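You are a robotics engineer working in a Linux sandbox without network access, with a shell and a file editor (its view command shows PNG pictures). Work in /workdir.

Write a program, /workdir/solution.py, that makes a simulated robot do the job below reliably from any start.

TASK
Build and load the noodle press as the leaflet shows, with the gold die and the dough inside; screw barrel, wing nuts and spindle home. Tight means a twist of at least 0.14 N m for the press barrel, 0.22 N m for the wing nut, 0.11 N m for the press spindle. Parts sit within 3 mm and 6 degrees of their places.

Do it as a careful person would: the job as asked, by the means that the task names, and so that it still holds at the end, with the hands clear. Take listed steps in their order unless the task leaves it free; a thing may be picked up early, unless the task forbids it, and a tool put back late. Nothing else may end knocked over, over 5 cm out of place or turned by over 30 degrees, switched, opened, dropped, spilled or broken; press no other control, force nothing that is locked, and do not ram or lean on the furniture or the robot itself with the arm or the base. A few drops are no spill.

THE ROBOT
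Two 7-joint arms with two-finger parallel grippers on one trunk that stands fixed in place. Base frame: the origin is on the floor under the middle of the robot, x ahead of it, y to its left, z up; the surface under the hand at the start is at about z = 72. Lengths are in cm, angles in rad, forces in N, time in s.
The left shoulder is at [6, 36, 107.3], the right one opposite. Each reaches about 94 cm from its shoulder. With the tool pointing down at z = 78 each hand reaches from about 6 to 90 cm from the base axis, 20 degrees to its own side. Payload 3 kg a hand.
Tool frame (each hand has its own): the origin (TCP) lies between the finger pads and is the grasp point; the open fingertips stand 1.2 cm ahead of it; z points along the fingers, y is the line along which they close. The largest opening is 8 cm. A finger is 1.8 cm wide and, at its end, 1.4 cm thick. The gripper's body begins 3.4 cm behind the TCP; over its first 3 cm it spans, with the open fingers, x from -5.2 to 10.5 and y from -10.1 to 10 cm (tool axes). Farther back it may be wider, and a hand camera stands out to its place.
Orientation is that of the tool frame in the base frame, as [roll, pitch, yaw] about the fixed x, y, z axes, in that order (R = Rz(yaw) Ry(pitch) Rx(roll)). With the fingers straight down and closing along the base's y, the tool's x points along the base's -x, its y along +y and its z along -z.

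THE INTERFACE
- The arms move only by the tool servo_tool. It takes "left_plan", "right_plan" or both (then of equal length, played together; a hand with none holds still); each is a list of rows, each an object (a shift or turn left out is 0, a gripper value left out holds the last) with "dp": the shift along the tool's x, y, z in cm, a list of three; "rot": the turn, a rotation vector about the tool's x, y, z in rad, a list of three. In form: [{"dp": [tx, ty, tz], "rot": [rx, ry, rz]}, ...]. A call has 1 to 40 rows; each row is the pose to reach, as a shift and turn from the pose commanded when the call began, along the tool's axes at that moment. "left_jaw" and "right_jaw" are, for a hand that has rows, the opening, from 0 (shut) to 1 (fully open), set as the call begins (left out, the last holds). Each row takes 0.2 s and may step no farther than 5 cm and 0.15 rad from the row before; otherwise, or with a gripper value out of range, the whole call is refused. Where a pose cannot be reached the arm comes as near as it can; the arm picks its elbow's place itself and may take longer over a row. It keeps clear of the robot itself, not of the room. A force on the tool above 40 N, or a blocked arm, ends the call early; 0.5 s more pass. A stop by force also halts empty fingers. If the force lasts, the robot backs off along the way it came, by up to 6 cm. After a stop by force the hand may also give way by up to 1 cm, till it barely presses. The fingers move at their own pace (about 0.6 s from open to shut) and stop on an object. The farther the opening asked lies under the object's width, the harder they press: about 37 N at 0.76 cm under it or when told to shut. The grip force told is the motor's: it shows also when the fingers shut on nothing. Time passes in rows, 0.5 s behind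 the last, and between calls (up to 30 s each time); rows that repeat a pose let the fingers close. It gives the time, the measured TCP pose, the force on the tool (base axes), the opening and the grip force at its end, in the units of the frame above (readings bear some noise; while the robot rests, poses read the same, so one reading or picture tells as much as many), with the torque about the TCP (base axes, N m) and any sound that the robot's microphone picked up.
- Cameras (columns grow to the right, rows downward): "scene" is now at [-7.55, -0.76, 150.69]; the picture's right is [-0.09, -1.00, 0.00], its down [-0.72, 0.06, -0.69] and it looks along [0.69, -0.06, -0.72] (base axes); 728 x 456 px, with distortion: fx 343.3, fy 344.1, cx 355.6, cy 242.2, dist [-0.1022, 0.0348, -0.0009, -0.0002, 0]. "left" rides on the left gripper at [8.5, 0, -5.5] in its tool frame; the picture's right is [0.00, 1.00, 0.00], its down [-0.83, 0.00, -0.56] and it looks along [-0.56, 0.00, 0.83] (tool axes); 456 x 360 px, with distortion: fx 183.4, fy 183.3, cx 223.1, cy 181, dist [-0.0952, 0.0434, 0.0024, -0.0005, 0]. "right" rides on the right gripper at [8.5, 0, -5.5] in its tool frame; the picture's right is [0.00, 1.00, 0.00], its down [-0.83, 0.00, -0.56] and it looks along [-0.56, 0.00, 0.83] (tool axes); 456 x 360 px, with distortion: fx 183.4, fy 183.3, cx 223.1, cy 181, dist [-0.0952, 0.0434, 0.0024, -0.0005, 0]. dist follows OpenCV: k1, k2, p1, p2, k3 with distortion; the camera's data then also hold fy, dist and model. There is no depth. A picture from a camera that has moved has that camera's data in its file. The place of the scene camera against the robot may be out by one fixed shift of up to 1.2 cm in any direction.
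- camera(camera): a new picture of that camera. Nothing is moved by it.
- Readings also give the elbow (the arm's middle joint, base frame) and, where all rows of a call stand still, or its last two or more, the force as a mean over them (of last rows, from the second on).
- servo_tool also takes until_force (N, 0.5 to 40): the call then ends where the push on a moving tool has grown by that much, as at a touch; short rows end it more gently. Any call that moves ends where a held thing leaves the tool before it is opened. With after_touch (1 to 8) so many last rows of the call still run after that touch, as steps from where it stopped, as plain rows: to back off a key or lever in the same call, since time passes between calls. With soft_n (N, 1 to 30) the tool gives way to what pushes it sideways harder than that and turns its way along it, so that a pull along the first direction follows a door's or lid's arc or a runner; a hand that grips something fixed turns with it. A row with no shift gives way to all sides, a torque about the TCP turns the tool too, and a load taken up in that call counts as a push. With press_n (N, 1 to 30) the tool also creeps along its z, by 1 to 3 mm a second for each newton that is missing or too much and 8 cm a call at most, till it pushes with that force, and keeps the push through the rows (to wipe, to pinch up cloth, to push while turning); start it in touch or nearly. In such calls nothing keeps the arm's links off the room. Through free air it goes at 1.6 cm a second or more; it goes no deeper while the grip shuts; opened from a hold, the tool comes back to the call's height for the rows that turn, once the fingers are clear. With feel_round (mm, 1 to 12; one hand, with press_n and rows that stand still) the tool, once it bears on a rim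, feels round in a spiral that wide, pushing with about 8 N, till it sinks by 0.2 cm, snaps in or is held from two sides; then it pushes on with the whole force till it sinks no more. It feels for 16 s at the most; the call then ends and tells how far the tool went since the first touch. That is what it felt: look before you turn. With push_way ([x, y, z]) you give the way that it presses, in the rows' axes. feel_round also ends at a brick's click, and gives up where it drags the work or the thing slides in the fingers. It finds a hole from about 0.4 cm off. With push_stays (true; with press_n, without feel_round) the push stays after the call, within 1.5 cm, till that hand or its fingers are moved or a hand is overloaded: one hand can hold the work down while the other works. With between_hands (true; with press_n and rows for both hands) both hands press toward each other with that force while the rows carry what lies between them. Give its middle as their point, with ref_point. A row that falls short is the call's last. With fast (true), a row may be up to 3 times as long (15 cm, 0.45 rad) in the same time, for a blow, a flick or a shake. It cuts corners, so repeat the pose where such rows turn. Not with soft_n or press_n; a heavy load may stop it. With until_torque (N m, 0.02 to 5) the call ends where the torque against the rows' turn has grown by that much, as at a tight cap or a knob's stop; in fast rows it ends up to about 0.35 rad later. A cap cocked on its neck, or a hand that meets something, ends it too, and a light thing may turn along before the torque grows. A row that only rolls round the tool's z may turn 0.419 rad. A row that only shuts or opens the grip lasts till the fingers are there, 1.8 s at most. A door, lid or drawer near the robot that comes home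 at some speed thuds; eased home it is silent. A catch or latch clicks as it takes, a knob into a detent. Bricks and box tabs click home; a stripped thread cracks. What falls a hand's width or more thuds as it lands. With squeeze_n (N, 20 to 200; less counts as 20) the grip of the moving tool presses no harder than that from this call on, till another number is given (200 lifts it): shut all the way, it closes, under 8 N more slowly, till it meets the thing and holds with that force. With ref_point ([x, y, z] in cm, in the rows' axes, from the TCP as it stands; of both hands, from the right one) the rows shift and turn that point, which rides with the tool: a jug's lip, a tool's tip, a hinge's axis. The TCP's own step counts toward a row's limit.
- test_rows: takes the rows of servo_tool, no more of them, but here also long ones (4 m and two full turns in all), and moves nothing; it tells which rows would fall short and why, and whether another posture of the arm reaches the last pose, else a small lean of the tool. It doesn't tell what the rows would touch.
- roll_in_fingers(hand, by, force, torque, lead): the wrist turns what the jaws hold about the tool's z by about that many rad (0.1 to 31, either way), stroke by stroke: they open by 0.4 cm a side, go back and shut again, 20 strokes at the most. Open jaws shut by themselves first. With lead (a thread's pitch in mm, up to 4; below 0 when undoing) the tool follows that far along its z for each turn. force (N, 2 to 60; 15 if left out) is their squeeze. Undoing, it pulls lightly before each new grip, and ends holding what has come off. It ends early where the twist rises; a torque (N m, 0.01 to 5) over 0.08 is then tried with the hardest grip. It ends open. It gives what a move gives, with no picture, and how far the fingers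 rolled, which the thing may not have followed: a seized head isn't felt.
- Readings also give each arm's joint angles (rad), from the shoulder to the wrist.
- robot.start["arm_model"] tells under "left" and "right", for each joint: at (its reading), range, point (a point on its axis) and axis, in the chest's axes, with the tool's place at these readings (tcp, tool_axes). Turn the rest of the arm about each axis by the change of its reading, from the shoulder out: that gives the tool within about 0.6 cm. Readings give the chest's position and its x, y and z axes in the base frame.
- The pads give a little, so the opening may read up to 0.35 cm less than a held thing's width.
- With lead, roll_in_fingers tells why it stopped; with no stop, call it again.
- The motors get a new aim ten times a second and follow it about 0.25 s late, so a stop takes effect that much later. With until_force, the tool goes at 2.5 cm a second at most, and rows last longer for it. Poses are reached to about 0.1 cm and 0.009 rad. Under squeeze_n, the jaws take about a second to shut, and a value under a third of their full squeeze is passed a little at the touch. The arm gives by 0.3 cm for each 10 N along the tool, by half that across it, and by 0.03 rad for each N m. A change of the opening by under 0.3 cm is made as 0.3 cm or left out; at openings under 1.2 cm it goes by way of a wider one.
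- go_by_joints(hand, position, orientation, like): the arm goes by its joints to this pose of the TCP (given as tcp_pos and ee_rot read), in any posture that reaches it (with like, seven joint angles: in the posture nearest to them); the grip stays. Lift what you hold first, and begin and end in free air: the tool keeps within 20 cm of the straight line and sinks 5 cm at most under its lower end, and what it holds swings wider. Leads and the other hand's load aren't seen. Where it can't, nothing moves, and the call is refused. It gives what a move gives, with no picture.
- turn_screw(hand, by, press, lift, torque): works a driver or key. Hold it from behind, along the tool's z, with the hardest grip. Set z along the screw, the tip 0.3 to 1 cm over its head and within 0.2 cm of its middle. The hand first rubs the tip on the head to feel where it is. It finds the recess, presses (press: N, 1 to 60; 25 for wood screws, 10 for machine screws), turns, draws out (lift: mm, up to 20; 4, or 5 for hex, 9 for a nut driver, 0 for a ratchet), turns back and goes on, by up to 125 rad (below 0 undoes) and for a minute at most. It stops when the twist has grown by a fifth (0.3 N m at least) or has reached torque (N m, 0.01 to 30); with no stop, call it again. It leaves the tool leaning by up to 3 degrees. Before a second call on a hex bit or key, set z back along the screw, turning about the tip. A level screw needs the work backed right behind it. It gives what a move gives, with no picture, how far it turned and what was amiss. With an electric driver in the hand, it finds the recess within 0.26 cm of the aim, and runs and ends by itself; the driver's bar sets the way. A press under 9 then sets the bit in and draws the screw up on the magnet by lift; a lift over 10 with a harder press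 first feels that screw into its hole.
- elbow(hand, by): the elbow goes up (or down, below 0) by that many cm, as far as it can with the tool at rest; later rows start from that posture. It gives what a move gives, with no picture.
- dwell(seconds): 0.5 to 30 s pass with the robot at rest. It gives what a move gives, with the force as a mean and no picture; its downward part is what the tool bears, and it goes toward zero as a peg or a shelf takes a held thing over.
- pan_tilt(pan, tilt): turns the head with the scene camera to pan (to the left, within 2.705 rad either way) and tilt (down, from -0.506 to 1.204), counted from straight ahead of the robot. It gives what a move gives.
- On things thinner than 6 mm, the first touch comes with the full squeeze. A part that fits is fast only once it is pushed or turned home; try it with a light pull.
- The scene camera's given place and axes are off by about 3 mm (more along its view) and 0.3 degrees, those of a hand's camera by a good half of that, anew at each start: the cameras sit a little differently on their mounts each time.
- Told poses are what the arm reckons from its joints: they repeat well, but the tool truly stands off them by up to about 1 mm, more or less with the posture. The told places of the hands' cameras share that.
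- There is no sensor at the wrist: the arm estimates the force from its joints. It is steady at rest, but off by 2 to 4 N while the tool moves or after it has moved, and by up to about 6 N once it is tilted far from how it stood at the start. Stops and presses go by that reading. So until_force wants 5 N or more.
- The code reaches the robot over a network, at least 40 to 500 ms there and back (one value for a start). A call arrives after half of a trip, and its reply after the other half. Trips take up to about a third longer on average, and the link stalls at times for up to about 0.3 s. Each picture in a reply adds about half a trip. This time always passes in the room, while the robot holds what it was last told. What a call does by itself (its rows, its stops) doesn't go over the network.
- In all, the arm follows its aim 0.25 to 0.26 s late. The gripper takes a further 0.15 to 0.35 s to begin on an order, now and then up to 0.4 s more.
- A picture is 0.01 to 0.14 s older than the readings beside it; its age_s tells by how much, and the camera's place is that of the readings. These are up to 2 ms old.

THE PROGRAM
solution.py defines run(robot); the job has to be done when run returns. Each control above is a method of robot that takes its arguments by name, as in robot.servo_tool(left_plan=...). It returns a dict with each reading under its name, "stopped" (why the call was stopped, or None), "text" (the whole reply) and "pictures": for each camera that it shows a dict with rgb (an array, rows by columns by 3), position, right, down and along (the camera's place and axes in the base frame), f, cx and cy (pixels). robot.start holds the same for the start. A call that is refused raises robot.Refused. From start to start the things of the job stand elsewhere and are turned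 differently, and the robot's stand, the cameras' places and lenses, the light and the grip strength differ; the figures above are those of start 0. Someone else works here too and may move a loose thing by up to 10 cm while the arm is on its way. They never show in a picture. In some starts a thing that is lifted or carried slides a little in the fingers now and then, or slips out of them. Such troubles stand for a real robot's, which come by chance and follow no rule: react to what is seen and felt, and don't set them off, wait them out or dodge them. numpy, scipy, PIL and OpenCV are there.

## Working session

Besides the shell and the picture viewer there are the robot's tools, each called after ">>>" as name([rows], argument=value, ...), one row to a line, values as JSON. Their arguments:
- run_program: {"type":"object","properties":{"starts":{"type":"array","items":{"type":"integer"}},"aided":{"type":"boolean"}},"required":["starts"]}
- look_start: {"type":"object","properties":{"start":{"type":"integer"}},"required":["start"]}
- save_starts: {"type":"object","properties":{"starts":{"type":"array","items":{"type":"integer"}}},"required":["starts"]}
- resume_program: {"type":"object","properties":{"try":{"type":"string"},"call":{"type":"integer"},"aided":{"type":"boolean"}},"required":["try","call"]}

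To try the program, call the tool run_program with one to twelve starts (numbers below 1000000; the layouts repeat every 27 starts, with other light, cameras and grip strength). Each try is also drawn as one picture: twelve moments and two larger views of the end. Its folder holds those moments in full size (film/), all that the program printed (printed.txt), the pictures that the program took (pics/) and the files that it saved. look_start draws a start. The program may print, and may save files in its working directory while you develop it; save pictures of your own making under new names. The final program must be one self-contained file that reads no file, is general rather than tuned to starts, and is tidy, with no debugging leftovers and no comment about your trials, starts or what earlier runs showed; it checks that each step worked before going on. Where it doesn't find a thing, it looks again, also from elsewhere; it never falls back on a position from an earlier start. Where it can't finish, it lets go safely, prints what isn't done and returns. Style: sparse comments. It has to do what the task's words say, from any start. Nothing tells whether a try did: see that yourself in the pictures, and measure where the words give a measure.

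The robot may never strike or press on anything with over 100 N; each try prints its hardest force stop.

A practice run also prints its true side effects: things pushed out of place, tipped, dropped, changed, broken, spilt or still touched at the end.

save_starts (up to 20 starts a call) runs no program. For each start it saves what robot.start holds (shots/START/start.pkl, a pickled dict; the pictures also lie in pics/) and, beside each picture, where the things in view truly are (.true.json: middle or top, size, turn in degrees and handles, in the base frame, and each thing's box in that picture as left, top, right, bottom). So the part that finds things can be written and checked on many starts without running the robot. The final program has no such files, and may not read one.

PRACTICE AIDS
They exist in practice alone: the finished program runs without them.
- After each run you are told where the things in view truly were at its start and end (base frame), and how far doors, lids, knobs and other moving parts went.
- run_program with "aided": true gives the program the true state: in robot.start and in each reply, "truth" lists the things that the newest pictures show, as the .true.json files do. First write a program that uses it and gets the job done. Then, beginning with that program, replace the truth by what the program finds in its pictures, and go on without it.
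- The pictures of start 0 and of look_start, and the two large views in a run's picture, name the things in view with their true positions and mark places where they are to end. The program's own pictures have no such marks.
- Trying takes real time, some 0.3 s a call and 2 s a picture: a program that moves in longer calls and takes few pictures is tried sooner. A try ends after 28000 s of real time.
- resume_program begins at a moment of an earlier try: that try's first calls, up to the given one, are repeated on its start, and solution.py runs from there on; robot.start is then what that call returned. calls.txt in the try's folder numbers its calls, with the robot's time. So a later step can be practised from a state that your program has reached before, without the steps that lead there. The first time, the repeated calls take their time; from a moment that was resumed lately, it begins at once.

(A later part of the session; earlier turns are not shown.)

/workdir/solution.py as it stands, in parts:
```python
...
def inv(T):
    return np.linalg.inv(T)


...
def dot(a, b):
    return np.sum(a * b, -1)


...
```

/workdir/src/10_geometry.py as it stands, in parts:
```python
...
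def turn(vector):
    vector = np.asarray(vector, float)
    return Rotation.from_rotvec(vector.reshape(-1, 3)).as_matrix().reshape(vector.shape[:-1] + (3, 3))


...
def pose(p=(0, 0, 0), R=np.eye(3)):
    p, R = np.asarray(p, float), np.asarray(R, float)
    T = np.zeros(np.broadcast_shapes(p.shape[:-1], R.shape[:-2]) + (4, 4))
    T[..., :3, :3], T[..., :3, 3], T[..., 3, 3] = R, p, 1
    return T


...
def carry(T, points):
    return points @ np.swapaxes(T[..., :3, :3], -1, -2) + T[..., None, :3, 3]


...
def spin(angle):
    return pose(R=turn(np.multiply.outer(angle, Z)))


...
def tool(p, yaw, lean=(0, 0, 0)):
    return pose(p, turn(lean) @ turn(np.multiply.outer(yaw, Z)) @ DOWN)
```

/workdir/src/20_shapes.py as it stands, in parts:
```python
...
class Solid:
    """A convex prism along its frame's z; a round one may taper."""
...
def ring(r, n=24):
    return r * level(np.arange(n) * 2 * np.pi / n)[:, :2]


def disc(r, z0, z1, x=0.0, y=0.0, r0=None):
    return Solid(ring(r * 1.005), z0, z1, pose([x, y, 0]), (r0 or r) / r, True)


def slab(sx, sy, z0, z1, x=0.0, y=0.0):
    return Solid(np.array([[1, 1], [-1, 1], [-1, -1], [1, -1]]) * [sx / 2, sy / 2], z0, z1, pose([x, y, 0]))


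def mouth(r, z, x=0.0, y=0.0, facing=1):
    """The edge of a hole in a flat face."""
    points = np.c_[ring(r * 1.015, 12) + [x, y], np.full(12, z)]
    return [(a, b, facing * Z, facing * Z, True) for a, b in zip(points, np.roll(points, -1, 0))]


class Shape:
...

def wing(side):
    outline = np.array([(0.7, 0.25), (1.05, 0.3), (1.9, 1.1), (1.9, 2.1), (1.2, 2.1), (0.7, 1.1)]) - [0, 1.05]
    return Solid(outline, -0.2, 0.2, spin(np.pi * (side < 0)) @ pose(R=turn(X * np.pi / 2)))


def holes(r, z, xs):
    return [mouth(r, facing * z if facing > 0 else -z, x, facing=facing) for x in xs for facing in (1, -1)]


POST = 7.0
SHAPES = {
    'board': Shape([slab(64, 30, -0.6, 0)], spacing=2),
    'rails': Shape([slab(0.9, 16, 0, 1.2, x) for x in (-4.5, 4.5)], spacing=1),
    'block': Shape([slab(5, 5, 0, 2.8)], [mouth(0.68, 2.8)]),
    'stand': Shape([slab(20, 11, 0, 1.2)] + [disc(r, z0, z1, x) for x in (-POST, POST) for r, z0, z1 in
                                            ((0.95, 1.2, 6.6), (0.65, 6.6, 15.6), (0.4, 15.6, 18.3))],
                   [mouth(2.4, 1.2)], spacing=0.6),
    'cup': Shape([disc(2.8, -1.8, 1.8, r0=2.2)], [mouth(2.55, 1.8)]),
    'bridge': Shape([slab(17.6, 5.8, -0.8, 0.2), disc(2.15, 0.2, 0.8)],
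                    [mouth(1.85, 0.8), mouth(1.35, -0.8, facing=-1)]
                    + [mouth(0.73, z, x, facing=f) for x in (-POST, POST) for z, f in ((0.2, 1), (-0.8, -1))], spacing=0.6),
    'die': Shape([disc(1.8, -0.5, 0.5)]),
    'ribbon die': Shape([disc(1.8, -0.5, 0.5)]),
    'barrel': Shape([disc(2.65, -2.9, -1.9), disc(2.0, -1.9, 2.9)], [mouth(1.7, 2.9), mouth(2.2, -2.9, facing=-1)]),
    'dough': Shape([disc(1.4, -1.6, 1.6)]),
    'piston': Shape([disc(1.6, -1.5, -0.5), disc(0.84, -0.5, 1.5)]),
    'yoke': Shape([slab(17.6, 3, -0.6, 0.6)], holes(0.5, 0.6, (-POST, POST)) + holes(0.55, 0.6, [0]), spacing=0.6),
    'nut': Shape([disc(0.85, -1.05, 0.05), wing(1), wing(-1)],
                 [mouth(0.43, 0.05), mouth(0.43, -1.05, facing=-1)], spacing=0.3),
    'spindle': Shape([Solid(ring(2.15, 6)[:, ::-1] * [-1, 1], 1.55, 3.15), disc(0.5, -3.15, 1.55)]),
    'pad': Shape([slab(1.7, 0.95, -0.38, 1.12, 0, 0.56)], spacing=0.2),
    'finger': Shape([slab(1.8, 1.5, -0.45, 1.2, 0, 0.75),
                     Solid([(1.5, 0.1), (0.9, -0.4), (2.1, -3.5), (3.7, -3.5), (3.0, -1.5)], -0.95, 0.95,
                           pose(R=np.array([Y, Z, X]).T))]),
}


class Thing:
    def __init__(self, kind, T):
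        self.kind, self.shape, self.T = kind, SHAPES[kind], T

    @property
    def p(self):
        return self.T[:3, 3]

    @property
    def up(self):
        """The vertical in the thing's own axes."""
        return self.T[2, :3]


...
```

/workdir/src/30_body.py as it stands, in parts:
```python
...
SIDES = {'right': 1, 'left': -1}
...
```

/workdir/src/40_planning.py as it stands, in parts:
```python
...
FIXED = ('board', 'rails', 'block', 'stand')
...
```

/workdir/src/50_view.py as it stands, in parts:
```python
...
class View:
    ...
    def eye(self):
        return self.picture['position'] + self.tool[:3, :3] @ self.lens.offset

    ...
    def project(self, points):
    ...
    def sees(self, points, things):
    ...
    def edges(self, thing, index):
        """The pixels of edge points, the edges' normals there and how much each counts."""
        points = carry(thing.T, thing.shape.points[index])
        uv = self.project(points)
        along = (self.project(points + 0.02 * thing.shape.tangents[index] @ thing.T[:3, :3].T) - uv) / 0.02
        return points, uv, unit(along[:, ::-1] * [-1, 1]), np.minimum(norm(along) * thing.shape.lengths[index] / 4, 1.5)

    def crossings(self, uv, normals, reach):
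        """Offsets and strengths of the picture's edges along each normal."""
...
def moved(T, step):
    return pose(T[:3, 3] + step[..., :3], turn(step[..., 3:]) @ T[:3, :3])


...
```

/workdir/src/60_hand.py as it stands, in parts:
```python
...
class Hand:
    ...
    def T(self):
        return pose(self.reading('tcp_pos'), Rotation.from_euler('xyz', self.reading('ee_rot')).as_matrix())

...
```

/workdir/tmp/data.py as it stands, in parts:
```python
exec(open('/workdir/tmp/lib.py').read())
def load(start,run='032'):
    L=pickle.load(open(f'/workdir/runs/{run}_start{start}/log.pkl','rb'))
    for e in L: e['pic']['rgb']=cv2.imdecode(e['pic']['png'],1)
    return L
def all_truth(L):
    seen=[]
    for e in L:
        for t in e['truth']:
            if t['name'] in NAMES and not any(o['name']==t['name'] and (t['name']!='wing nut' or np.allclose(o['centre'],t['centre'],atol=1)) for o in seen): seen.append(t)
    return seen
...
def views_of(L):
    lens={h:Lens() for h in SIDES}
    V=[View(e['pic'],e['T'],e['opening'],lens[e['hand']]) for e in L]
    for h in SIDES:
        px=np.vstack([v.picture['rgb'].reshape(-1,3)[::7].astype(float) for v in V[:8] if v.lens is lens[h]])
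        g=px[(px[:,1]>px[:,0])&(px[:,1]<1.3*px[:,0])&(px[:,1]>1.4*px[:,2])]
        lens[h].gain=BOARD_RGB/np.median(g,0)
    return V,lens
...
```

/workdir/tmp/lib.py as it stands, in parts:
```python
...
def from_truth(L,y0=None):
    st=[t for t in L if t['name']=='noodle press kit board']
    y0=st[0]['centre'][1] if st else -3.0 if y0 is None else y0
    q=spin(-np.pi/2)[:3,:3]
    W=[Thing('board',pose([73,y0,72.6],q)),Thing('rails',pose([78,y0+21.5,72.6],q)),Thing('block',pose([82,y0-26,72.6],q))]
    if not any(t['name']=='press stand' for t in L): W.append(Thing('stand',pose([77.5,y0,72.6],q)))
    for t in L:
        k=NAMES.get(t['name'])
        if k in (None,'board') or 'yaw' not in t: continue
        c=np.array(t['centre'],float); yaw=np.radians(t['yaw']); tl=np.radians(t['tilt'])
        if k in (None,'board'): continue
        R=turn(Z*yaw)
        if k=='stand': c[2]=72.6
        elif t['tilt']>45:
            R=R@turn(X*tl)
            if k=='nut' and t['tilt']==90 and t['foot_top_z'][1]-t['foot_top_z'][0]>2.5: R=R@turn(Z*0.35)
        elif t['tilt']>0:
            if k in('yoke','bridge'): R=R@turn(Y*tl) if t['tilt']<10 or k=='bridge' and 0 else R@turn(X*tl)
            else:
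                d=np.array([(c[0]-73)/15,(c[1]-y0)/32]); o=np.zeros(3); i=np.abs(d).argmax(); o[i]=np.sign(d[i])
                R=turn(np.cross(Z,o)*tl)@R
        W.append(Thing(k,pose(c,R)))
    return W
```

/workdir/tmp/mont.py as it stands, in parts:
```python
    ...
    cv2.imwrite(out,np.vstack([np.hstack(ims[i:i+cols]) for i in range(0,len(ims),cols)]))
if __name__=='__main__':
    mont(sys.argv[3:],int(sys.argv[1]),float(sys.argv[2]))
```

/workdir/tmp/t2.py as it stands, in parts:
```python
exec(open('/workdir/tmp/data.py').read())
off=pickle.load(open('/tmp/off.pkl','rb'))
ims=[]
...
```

View /workdir/tmp/v.png

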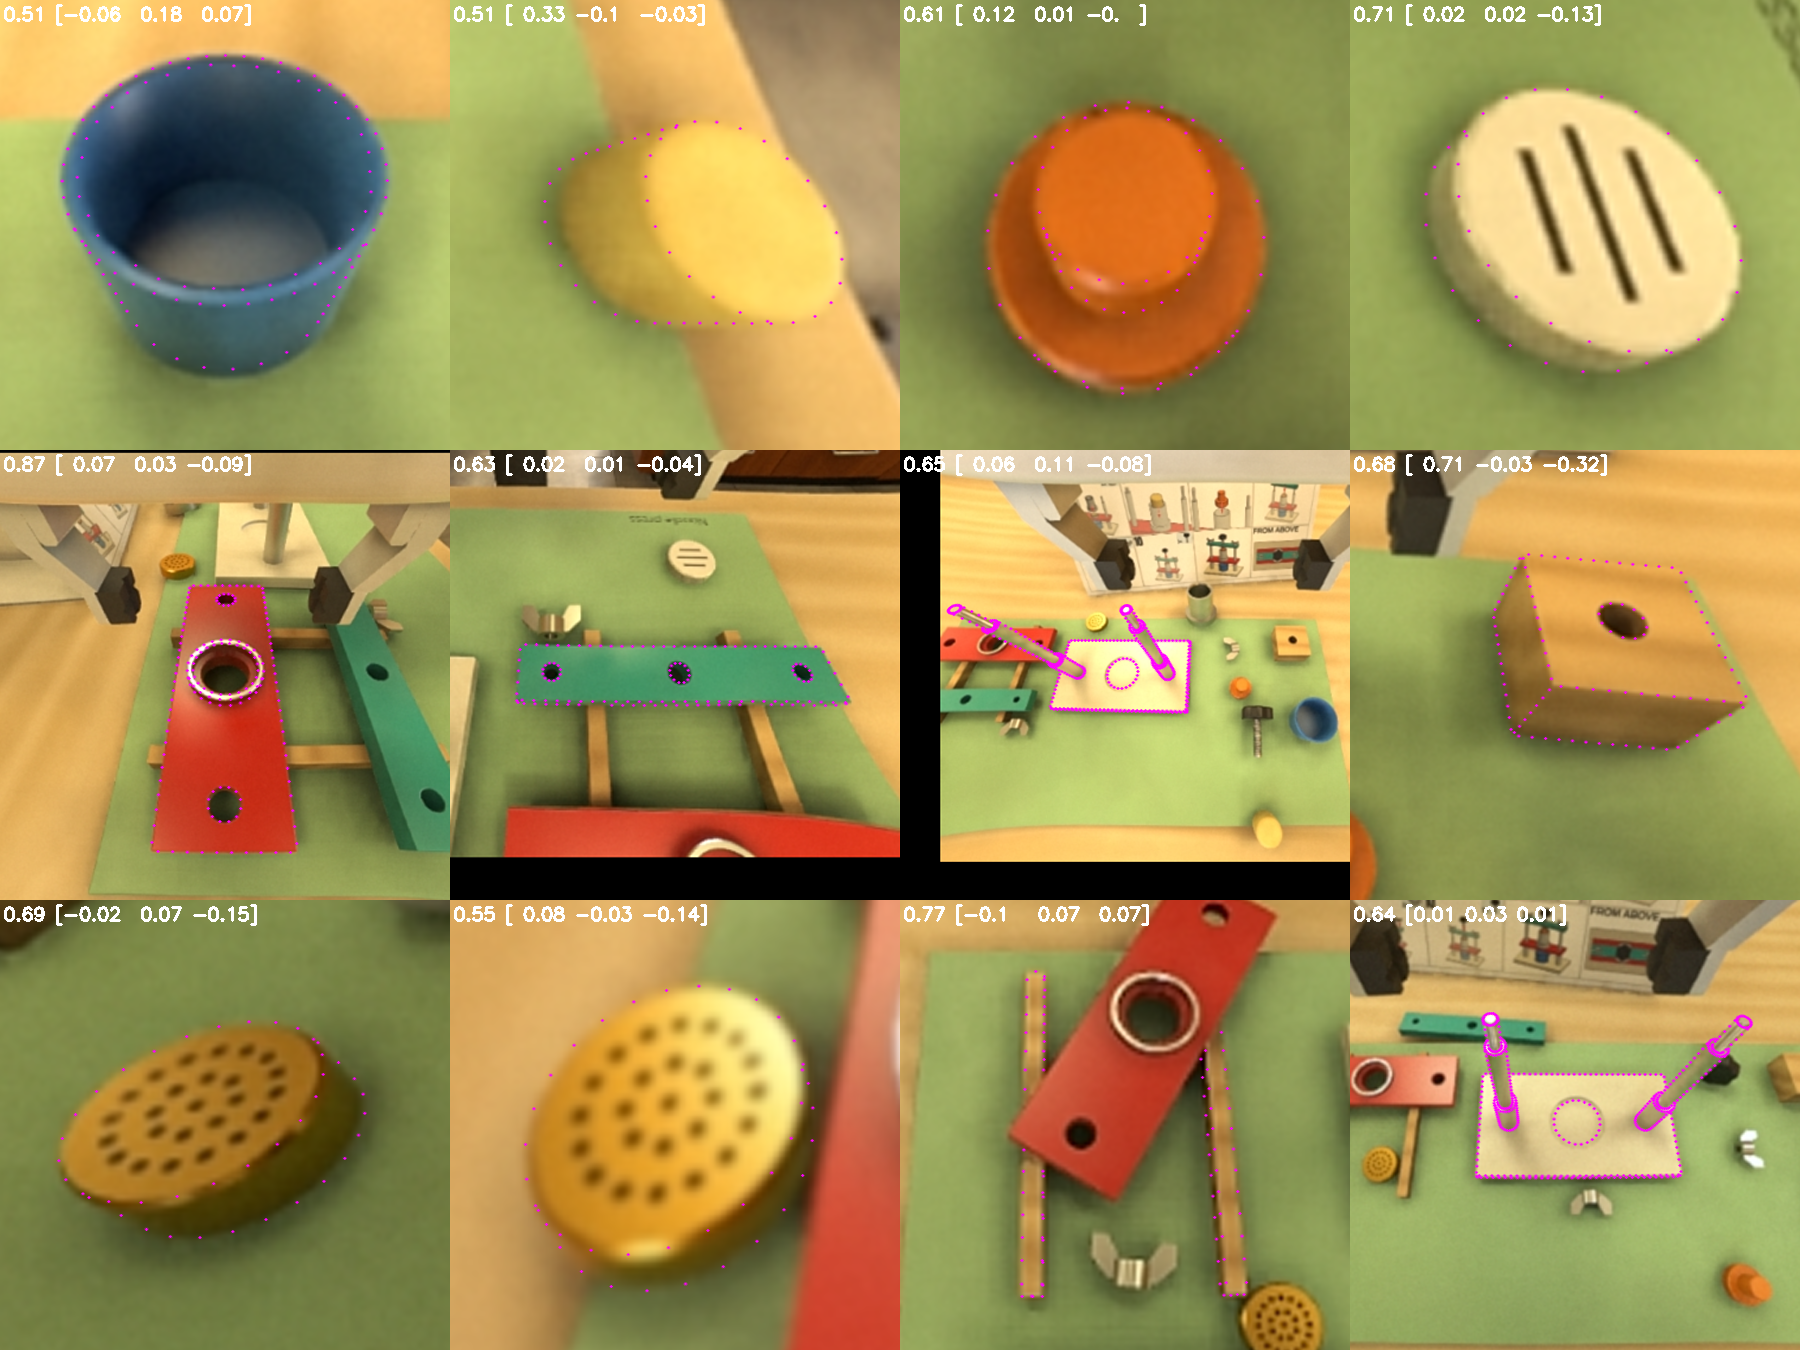

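```bash
cd /workdir; cat > tmp/bundle.py <<'E'
exec(open('/workdir/tmp/data.py').read())
import time
def wing2(side,p):
    outline=np.array([(0.7,p['w0']),(p['w1x'],p['w1']),(p['w2x'],p['w2']),(p['w2x'],p['w3']),(p['w4x'],p['w3']),(0.7,p['w5'])])-[0,1.05]
    return Solid(outline,-p['t'],p['t'],spin(np.pi*(side<0))@pose(R=turn(X*np.pi/2)))
B={
'board':(dict(sx=64,sy=30),lambda p:Shape([slab(p['sx'],p['sy'],-.6,0)],spacing=2.1)),
'rails':(dict(w=1.0,l=16,x=4.5,x0=0,y0=0),lambda p:Shape([slab(p['w'],p['l'],0,1.2,x+p['x0'],p['y0']) for x in(-p['x'],p['x'])],spacing=1.1)),
'block':(dict(sx=5,sy=5,h=2.8,x=0,y=0.3,r=.68),lambda p:Shape([slab(p['sx'],p['sy'],0,p['h'],p['x'],p['y'])],[mouth(p['r'],p['h'],p['x'],p['y'])],spacing=.42)),
'stand':(dict(sx=20,sy=11,h=1.2,r1=.95,z1=6.6,r2=.65,z2=15.6,r3=.4,z3=18.3,rm=2.5,post=7),lambda p:Shape([slab(p['sx'],p['sy'],0,p['h'])]+[disc(r,z0,z1,x) for x in(-p['post'],p['post']) for r,z0,z1 in((p['r1'],p['h'],p['z1']),(p['r2'],p['z1'],p['z2']),(p['r3'],p['z2'],p['z3']))],[mouth(p['rm'],p['h'])],spacing=.61)),
'cup':(dict(r=2.75,r0=2.3,ri=2.5,zt=1.75,zb=-1.8),lambda p:Shape([disc(p['r'],p['zb'],p['zt'],r0=p['r0'])],[mouth(p['ri'],p['zt'])])),
'bridge':(dict(sx=17.6,sy=5.8,zb=-.8,zt=.2,rc=2.15,zc=.8,ri=1.85,rh=.73),lambda p:Shape([slab(p['sx'],p['sy'],p['zb'],p['zt']),disc(p['rc'],p['zt'],p['zc'])],[mouth(p['ri'],p['zc'])]+[mouth(p['rh'],p['zt'],x) for x in(-7,7)],spacing=.61)),
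'die':(dict(r=1.8,zt=.48,zb=-.45),lambda p:Shape([disc(p['r'],p['zb'],p['zt'])])),
'barrel':(dict(rf=2.65,zb=-2.9,zf=-1.5,r=2.0,zt=2.9,ri=1.65),lambda p:Shape([disc(p['rf'],p['zb'],p['zf']),disc(p['r'],p['zf'],p['zt'])],[mouth(p['ri'],p['zt'])])),
'dough':(dict(r=1.38,zt=1.5,zb=-1.45),lambda p:Shape([disc(p['r'],p['zb'],p['zt'])])),
'piston':(dict(r=1.6,zb=-1.45,zd=-.5,rk=.84,zt=1.45),lambda p:Shape([disc(p['r'],p['zb'],p['zd']),disc(p['rk'],p['zd'],p['zt'])])),
'yoke':(dict(sx=17.6,sy=3,zb=-.6,zt=.6,rh=.5,rc=.55),lambda p:Shape([slab(p['sx'],p['sy'],p['zb'],p['zt'])],[mouth(p['rh'],p['zt'],x) for x in(-7,7)]+[mouth(p['rc'],p['zt'])],spacing=.61)),
'nut':(dict(r=.85,zb=-1.05,zt=.05,ri=.43,t=.2,w0=.25,w1x=1.0,w1=.3,w2x=1.9,w2=1.1,w3=2.1,w4x=1.25,w5=1.1),lambda p:Shape([disc(p['r'],p['zb'],p['zt']),wing2(1,p),wing2(-1,p)],[mouth(p['ri'],p['zt']),mouth(p['ri'],p['zb'],facing=-1)],spacing=.3)),
'spindle':(dict(R=2.15,z0=1.55,z1=3.15,r=.48,zb=-3.1),lambda p:Shape([Solid(ring(p['R'],6)[:,::-1]*[-1,1],p['z0'],p['z1']),disc(p['r'],p['zb'],p['z0'])])),
'pad':(dict(x0=-.85,x1=.85,y0=.08,y1=1.03,z0=-.38,z1=1.12),lambda p:Shape([slab(p['x1']-p['x0'],p['y1']-p['y0'],p['z0'],p['z1'],0,(p['y0']+p['y1'])/2)],spacing=.2)),
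}
B['pad']=(dict(sx=1.7,y0=.08,y1=1.03,z0=-.38,z1=1.12),lambda p:Shape([slab(p['sx'],p['y1']-p['y0'],p['z0'],p['z1'],0,(p['y0']+p['y1'])/2)],spacing=.21))
if __name__=='__main__':
  par={k:dict(v[0]) for k,v in B.items()}
  idx={}; 
  for k in B:
    for n in par[k]: idx[k,n]=len(idx)
  NG=len(idx); x0=np.array([par[k][n] for k,n in idx])
  off=pickle.load(open('/tmp/off.pkl','rb'))
  D=[]
  for s in range(27,39):
    L=load(s); tr=all_truth(L); W=from_truth(tr); V,lens=views_of(L)
    if s==33: W=[w for w in W if w.kind!='dough']
    for h in SIDES: lens[h].offset=off[s,h]*0.7
    sl=[]
    for i,t in enumerate(W):
        lev=abs(t.up[2])>0.9999 or t.kind in('nut','spindle') and abs(t.up[2])<1e-3
        if t.kind=='nut': W[i]=max((fit(c,V,[w for w in W if w is not t],[.05,.05,.05,.03,.03,.03]) for c in(t,Thing('nut',t.T@spin(-.7)),Thing('nut',t.T@spin(-.35)))),key=lambda r:r[1])[0]; W[i].T[:3,3]=t.p
        sl.append(None if not lev else [1e-3]*6 if t.kind in FIXED else [.03,.03,.03,.1,.1,.02] if t.kind=='nut' else [.03,.03,.03,.01,.01,.02] if t.kind=='spindle' else [.03,.03,.003,1e-3,1e-3,.005])
    for v in V: v.p0=v.picture['position'].copy(); v.a0=v.axes.copy(); v.hand=[h for h in SIDES if v.lens is lens[h]][0]
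    n=12+3*len(V)+6*len(W)
    prior=np.r_[[.2,.2,.2,.002,.002,.002]*2,[.06]*(3*len(V)),np.ravel([x or [1e-3]*6 for x in sl])]
    x=np.zeros(n)
    for k,h in enumerate(SIDES): x[6*k:6*k+3]=lens[h].offset; lens[h].offset=np.zeros(3)
    D.append(dict(s=s,V=V,W=W,sl=sl,x=x,prior=prior,T0=[w.T.copy() for w in W]))
  def shapes():
    S={k:B[k][1](par[k]) for k in B}; dS={}
    for k,n in idx:
        for e in(1e-4,-1e-4):
            q=dict(par[k]); q[n]+=e; P=B[k][1](q).points
            if P.shape==S[k].points.shape: dS[k,n]=(P-S[k].points)/e; break
    return S,dS
  for it,sig in enumerate([2,1.5,1.2,1,.9,.8,.8]):
    S,dS=shapes(); SHAPES.update(S)
    xg=np.array([par[k][n] for k,n in idx]); H=np.eye(NG)/.15**2; g=(x0-xg)/.15**2; back=[]; tot=[0,0]
    for d in D:
        V,x=d['V'],d['x']; n=len(x); A=np.zeros((NG+n,NG+n)); b=np.zeros(NG+n); ow=12+3*len(V)
        W=[Thing(w.kind,moved(T,x[ow+6*i:ow+6*i+6])) for i,(w,T) in enumerate(zip(d['W'],d['T0']))]
        for j,v in enumerate(V):
            k=6*list(SIDES).index(v.hand); R=v.tool[:3,:3]
            v.axes=v.a0@turn(R@x[k+3:k+6]).T
            for i,t in enumerate(W+v.pads):
                pad=i>=len(W)
                if pad and j>=8 or not pad and (d['sl'][i] is None or t.kind not in B): continue
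                if pad: t=Thing('pad',t.T)
                v.picture['position']=v.p0+R@x[k:k+3]+(0 if pad else x[12+3*j:15+3*j])
                ii=v.outline(t); ii=ii[v.sees(carry(t.T,t.shape.points[ii]),[] if pad else [w for w in W if w is not t]+v.gripper)]
                if len(ii)<6: continue
                P,uv,nr,w=v.edges(t,ii)
                G=np.stack([dot(v.project(P+1e-3*e)-uv,nr)/1e-3 for e in np.eye(3)],1)
                cols=[];J=[]
                for nme in par[t.kind]:
                    cols.append(idx[t.kind,nme]); J.append(dot(G,dS[t.kind,nme][ii]@t.T[:3,:3].T))
                cols+=list(NG+k+np.arange(6)); J+=list((-G@R).T)+list((-np.cross(P-v.eye,G)@R).T)
                if not pad:
                    cols+=list(NG+12+3*j+np.arange(3))+list(NG+ow+6*i+np.arange(6)); J+=list(-G.T)+list(G.T)+list(np.cross(P-t.p,G).T)
                J=np.array(J).T; o,st=v.crossings(uv,nr,int(2.5*sig)+2)
                odds=st*np.exp(-.5*(o/sig)**2); tr=w/(odds.sum(1)+.25)/(2*.8**2)*(0.2 if t.kind=='board' else 1)
                A[np.ix_(cols,cols)]+=J.T@(J*(tr*odds.sum(1))[:,None]); b[cols]+=J.T@(tr*dot(odds,o)); tot[0]+=w@odds.max(1); tot[1]+=w.sum()
            v.__dict__.pop('slopes',None)
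        A[NG:,NG:]+=np.diag(d['prior']**-2.); b[NG:]-=x/d['prior']**2
        Ai=np.linalg.inv(A[NG:,NG:]); H+=A[:NG,:NG]-A[:NG,NG:]@Ai@A[NG:,:NG]; g+=b[:NG]-A[:NG,NG:]@Ai@b[NG:]; back.append((Ai,A[NG:,:NG],b[NG:]))
    dg=np.linalg.solve(H,g)
    for (k,n),i in idx.items(): par[k][n]+=1.2*dg[i]
    for d,(Ai,C,b) in zip(D,back): d['x']=d['x']+1.2*Ai@(b-C@dg)
    print(it,tot[0]/tot[1],np.abs(dg).max(),flush=True)
  for k in par: print(k,' '.join('%s=%.2f'%kv for kv in par[k].items()))
  out={}
  for d in D:
    for k,h in enumerate(SIDES): out[d['s'],h]=d['x'][6*k:6*k+6]
  O=np.array(list(out.values())); print('cam mean',O[0::2].mean(0).round(3),O[1::2].mean(0).round(3),'sd',O.std(0).round(4))
  E=np.array([d['x'][12:36].reshape(8,3) for d in D]); print('view err mean',E.mean(0).round(2).tolist(),'sd',E.std(0).mean(0).round(3))
  pickle.dump((par,out),open('/tmp/bundle.pkl','wb'))
E
time python3 tmp/bundle.py
```

```text
0 0.6790616773099509 0.11852041496476245
1 0.7117548726395564 0.08015360944164591
2 0.7053424372188449 0.05369536787943198
3 0.6884954622608697 0.05514114586290805
4 0.6789491973131672 0.07005885875237255
5 0.6662011087565369 0.02383748398360173
6 0.6689322181706812 0.008609637794228832
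board sx=63.86 sy=29.88
rails w=0.96 l=15.91 x=4.50 x0=0.01 y0=-0.03
block sx=4.97 sy=4.98 h=2.70 x=0.01 y=0.47 r=0.69
stand sx=19.92 sy=10.92 h=1.25 r1=0.93 z1=6.52 r2=0.64 z2=15.51 r3=0.34 z3=18.24 rm=2.87 post=7.00
cup r=2.76 r0=2.55 ri=2.77 zt=1.88 zb=-1.88
bridge sx=17.56 sy=5.78 zb=-0.78 zt=0.13 rc=2.16 zc=0.72 ri=1.85 rh=0.71
die r=1.75 zt=0.38 zb=-0.54
barrel rf=2.65 zb=-3.00 zf=-1.67 r=2.05 zt=2.85 ri=1.79
dough r=1.44 zt=1.32 zb=-1.41
piston r=1.60 zb=-1.42 zd=-0.50 rk=0.87 zt=1.36
yoke sx=17.53 sy=2.97 zb=-0.61 zt=0.52 rh=0.45 rc=0.64
nut r=0.75 zb=-1.06 zt=0.07 ri=0.49 t=0.02 w0=0.20 w1x=1.11 w1=0.30 w2x=1.91 w2=1.11 w3=2.10 w4x=1.20 w5=1.22
spindle R=2.25 z0=1.59 z1=3.07 r=0.54 zb=-3.11
pad sx=1.73 y0=-0.00 y1=0.92 z0=-0.47 z1=1.04
cam mean [ 0.006 -0.021 -0.004 -0.    -0.001  0.   ] [-0.034  0.006  0.102 -0.    -0.001 -0.001] sd [0.146  0.0762 0.1877 0.0021 0.0021 0.0024]
view err mean [[0.03, 0.03, 0.01], [0.02, 0.02, 0.0], [0.02, 0.04, 0.0], [0.03, 0.01, 0.01], [0.02, 0.0, 0.01], [0.01, 0.0, 0.02], [0.01, -0.01, -0.02], [0.02, -0.01, -0.03]] sd [0.03  0.034 0.035]
real	1m23.955s
user	1m30.925s
sys	0m1.515s
```

```bash
cd /workdir; python3 - <<'E'
p='/workdir/src/20_shapes.py'; s=open(p).read()
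a=s.index('def wing(side)'); b=s.index('class Thing')
s=s[:a]+'''def wing(side):
    """Only the edges of its flat faces show: the narrow ones mirror what is around them."""
    outline = np.array([(0.7, 0.2), (1.1, 0.3), (1.9, 1.1), (1.9, 2.1), (1.2, 2.1), (0.7, 1.2)]) - [0, 1.05]
    solid = Solid(outline, -0.17, 0.17, spin(np.pi * (side < 0)) @ pose(R=turn(X * np.pi / 2)))
    solid.edges = [(a, b, face, face, True) for a, b, _, face, _ in solid.edges if abs(face[1]) > 0.9]
    return solid


def holes(r, z0, z1, xs=(0,)):
    return [mouth(r, z, x, facing) for x in xs for z, facing in ((z0, -1), (z1, 1))]


POST = 7.0
SHAPES = {
    'board': Shape([slab(63.9, 29.9, -0.6, 0)], spacing=2),
    'rails': Shape([slab(0.96, 15.9, 0, 1.2, x) for x in (-4.5, 4.5)], spacing=1),
    'block': Shape([slab(5, 5, 0, 2.75)], [mouth(0.69, 2.75)]),
    'stand': Shape([slab(19.92, 10.92, 0, 1.2)]
                   + [disc(r, z0, z1, x) for x in (-POST, POST)
                      for r, z0, z1 in ((0.93, 1.2, 6.55), (0.64, 6.55, 15.55), (0.36, 15.55, 18.25))],
                   [mouth(2.87, 1.2)], spacing=0.6),
    'cup': Shape([disc(2.76, -1.8, 1.8, r0=2.5)]),
    'bridge': Shape([slab(17.56, 5.78, -0.8, 0.15), disc(2.16, 0.15, 0.75)],
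                    [mouth(1.85, 0.75), *holes(0.71, -0.8, 0.15, (-POST, POST))], spacing=0.6),
    'die': Shape([disc(1.76, -0.5, 0.42)]),
    'ribbon die': Shape([disc(1.76, -0.5, 0.42)]),
    'barrel': Shape([disc(2.65, -2.9, -1.65), disc(2.04, -1.65, 2.87)], [mouth(1.77, 2.87), mouth(2.2, -2.9, facing=-1)]),
    'dough': Shape([disc(1.43, -1.45, 1.35)]),
    'piston': Shape([disc(1.6, -1.45, -0.5), disc(0.87, -0.5, 1.38)]),
    'yoke': Shape([slab(17.54, 2.97, -0.6, 0.55)], holes(0.46, -0.6, 0.55, (-POST, POST)) + holes(0.63, -0.6, 0.55), spacing=0.6),
    'nut': Shape([disc(0.78, -1.05, 0.06), wing(1), wing(-1)], holes(0.45, -1.05, 0.06), spacing=0.3),
    'spindle': Shape([Solid(ring(2.24, 6)[:, ::-1] * [-1, 1], 1.58, 3.1), disc(0.52, -3.1, 1.58)]),
    'pad': Shape([slab(1.73, 0.92, -0.47, 1.04, y=0.46)], spacing=0.2),
    'finger': Shape([slab(1.8, 1.45, -0.5, 1.1, y=0.68),
                     Solid([(1.4, 0.1), (0.9, -0.4), (2.1, -3.5), (3.7, -3.5), (3.0, -1.5)], -0.95, 0.95, pose(R=np.array([Y, Z, X]).T))]),
}
REST_DEPTH = {'cup': 1.8, 'bridge': 0.8, 'die': 0.5, 'ribbon die': 0.5, 'barrel': 2.9, 'dough': 1.6, 'piston': 1.5, 'yoke': 0.6}


'''+s[b:]
s=s.replace("REST_DEPTH = {'cup': 1.8, 'bridge': 0.8, 'die': 0.5, 'ribbon die': 0.5, 'barrel': 2.9, 'dough': 1.6, 'piston': 1.5, 'yoke': 0.6}\n","")
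s=s.replace('''def mouth(r, z, x=0.0, y=0.0, facing=1):
    """The edge of a hole in a flat face."""
    points = np.c_[ring(r * 1.015, 12) + [x, y], np.full(12, z)]''','''def mouth(r, z, x=0.0, facing=1):
    """The edge of a hole in a flat face."""
    points = np.c_[ring(r * 1.015, 12) + [x, 0], np.full(12, z)]''')
s=s.replace('''def disc(r, z0, z1, x=0.0, y=0.0, r0=None):
    return Solid(ring(r * 1.005), z0, z1, pose([x, y, 0]), (r0 or r) / r, True)''','''def disc(r, z0, z1, x=0.0, r0=None):
    return Solid(ring(r * 1.005), z0, z1, pose([x, 0, 0]), (r0 or r) / r, True)''')
open(p,'w').write(s)
p='/workdir/tmp/lib.py'; s=open(p).read(); s=s.replace("pose([82,y0-26,72.6],q)","pose([82.5,y0-26,72.6],q)"); open(p,'w').write(s)
E
cat > tmp/t.py <<'E'
exec(open('/workdir/tmp/data.py').read())
par,off=pickle.load(open('/tmp/bundle.pkl','rb'))
E=[];E2=[]
for s in range(27,39):
    L=load(s); V,lens=views_of(L)
    for h in SIDES:
        est=[]
        for v in V[:8]:
            if v.lens is lens[h]:
                SHAPES['pads']=Shape([slab(1.73,0.92,-0.47,1.04,y=sg*(0.46+L[0]['opening']/2)) for sg in(1,-1)],spacing=.2)
                t=Thing('pads',v.tool); f,sh,si=fit(t,[v],[],[.3,.3,.3,1e-4,1e-4,1e-4],grippers=False)
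                est.append((t.p-f.p)@v.tool[:3,:3])
        o=off[s,h]; eq=o[:3]+np.cross(o[3:],[-8.5,0,5.8])
        E.append(np.median(est,0)-eq); E2.append(np.std(est,0))
print(np.round(E,2).tolist()); print('mean',np.mean(E,0).round(3),'sd',np.std(E,0).round(3),'within',np.mean(E2,0).round(3))
E
python3 tmp/t.py
```

```text
[[0.02, 0.0, -0.0], [0.02, 0.0, 0.0], [0.01, 0.01, -0.02], [0.01, 0.0, -0.02], [-0.0, -0.01, -0.02], [-0.0, -0.0, 0.01], [-0.02, 0.01, -0.0], [0.01, -0.01, -0.03], [0.01, -0.01, 0.01], [0.01, -0.0, -0.04], [0.01, 0.0, -0.0], [0.0, 0.01, -0.0], [0.02, 0.01, -0.0], [-0.01, 0.01, 0.0], [0.02, 0.0, -0.0], [-0.01, -0.01, -0.01], [-0.02, -0.01, -0.0], [0.02, -0.01, 0.01], [0.02, -0.0, -0.01], [0.01, 0.01, 0.0], [-0.03, -0.02, 0.0], [0.0, -0.01, -0.01], [0.0, -0.01, -0.02], [0.02, -0.02, -0.0]]
mean [ 0.004 -0.002 -0.005] sd [0.013 0.008 0.012] within [0.017 0.031 0.03 ]
```

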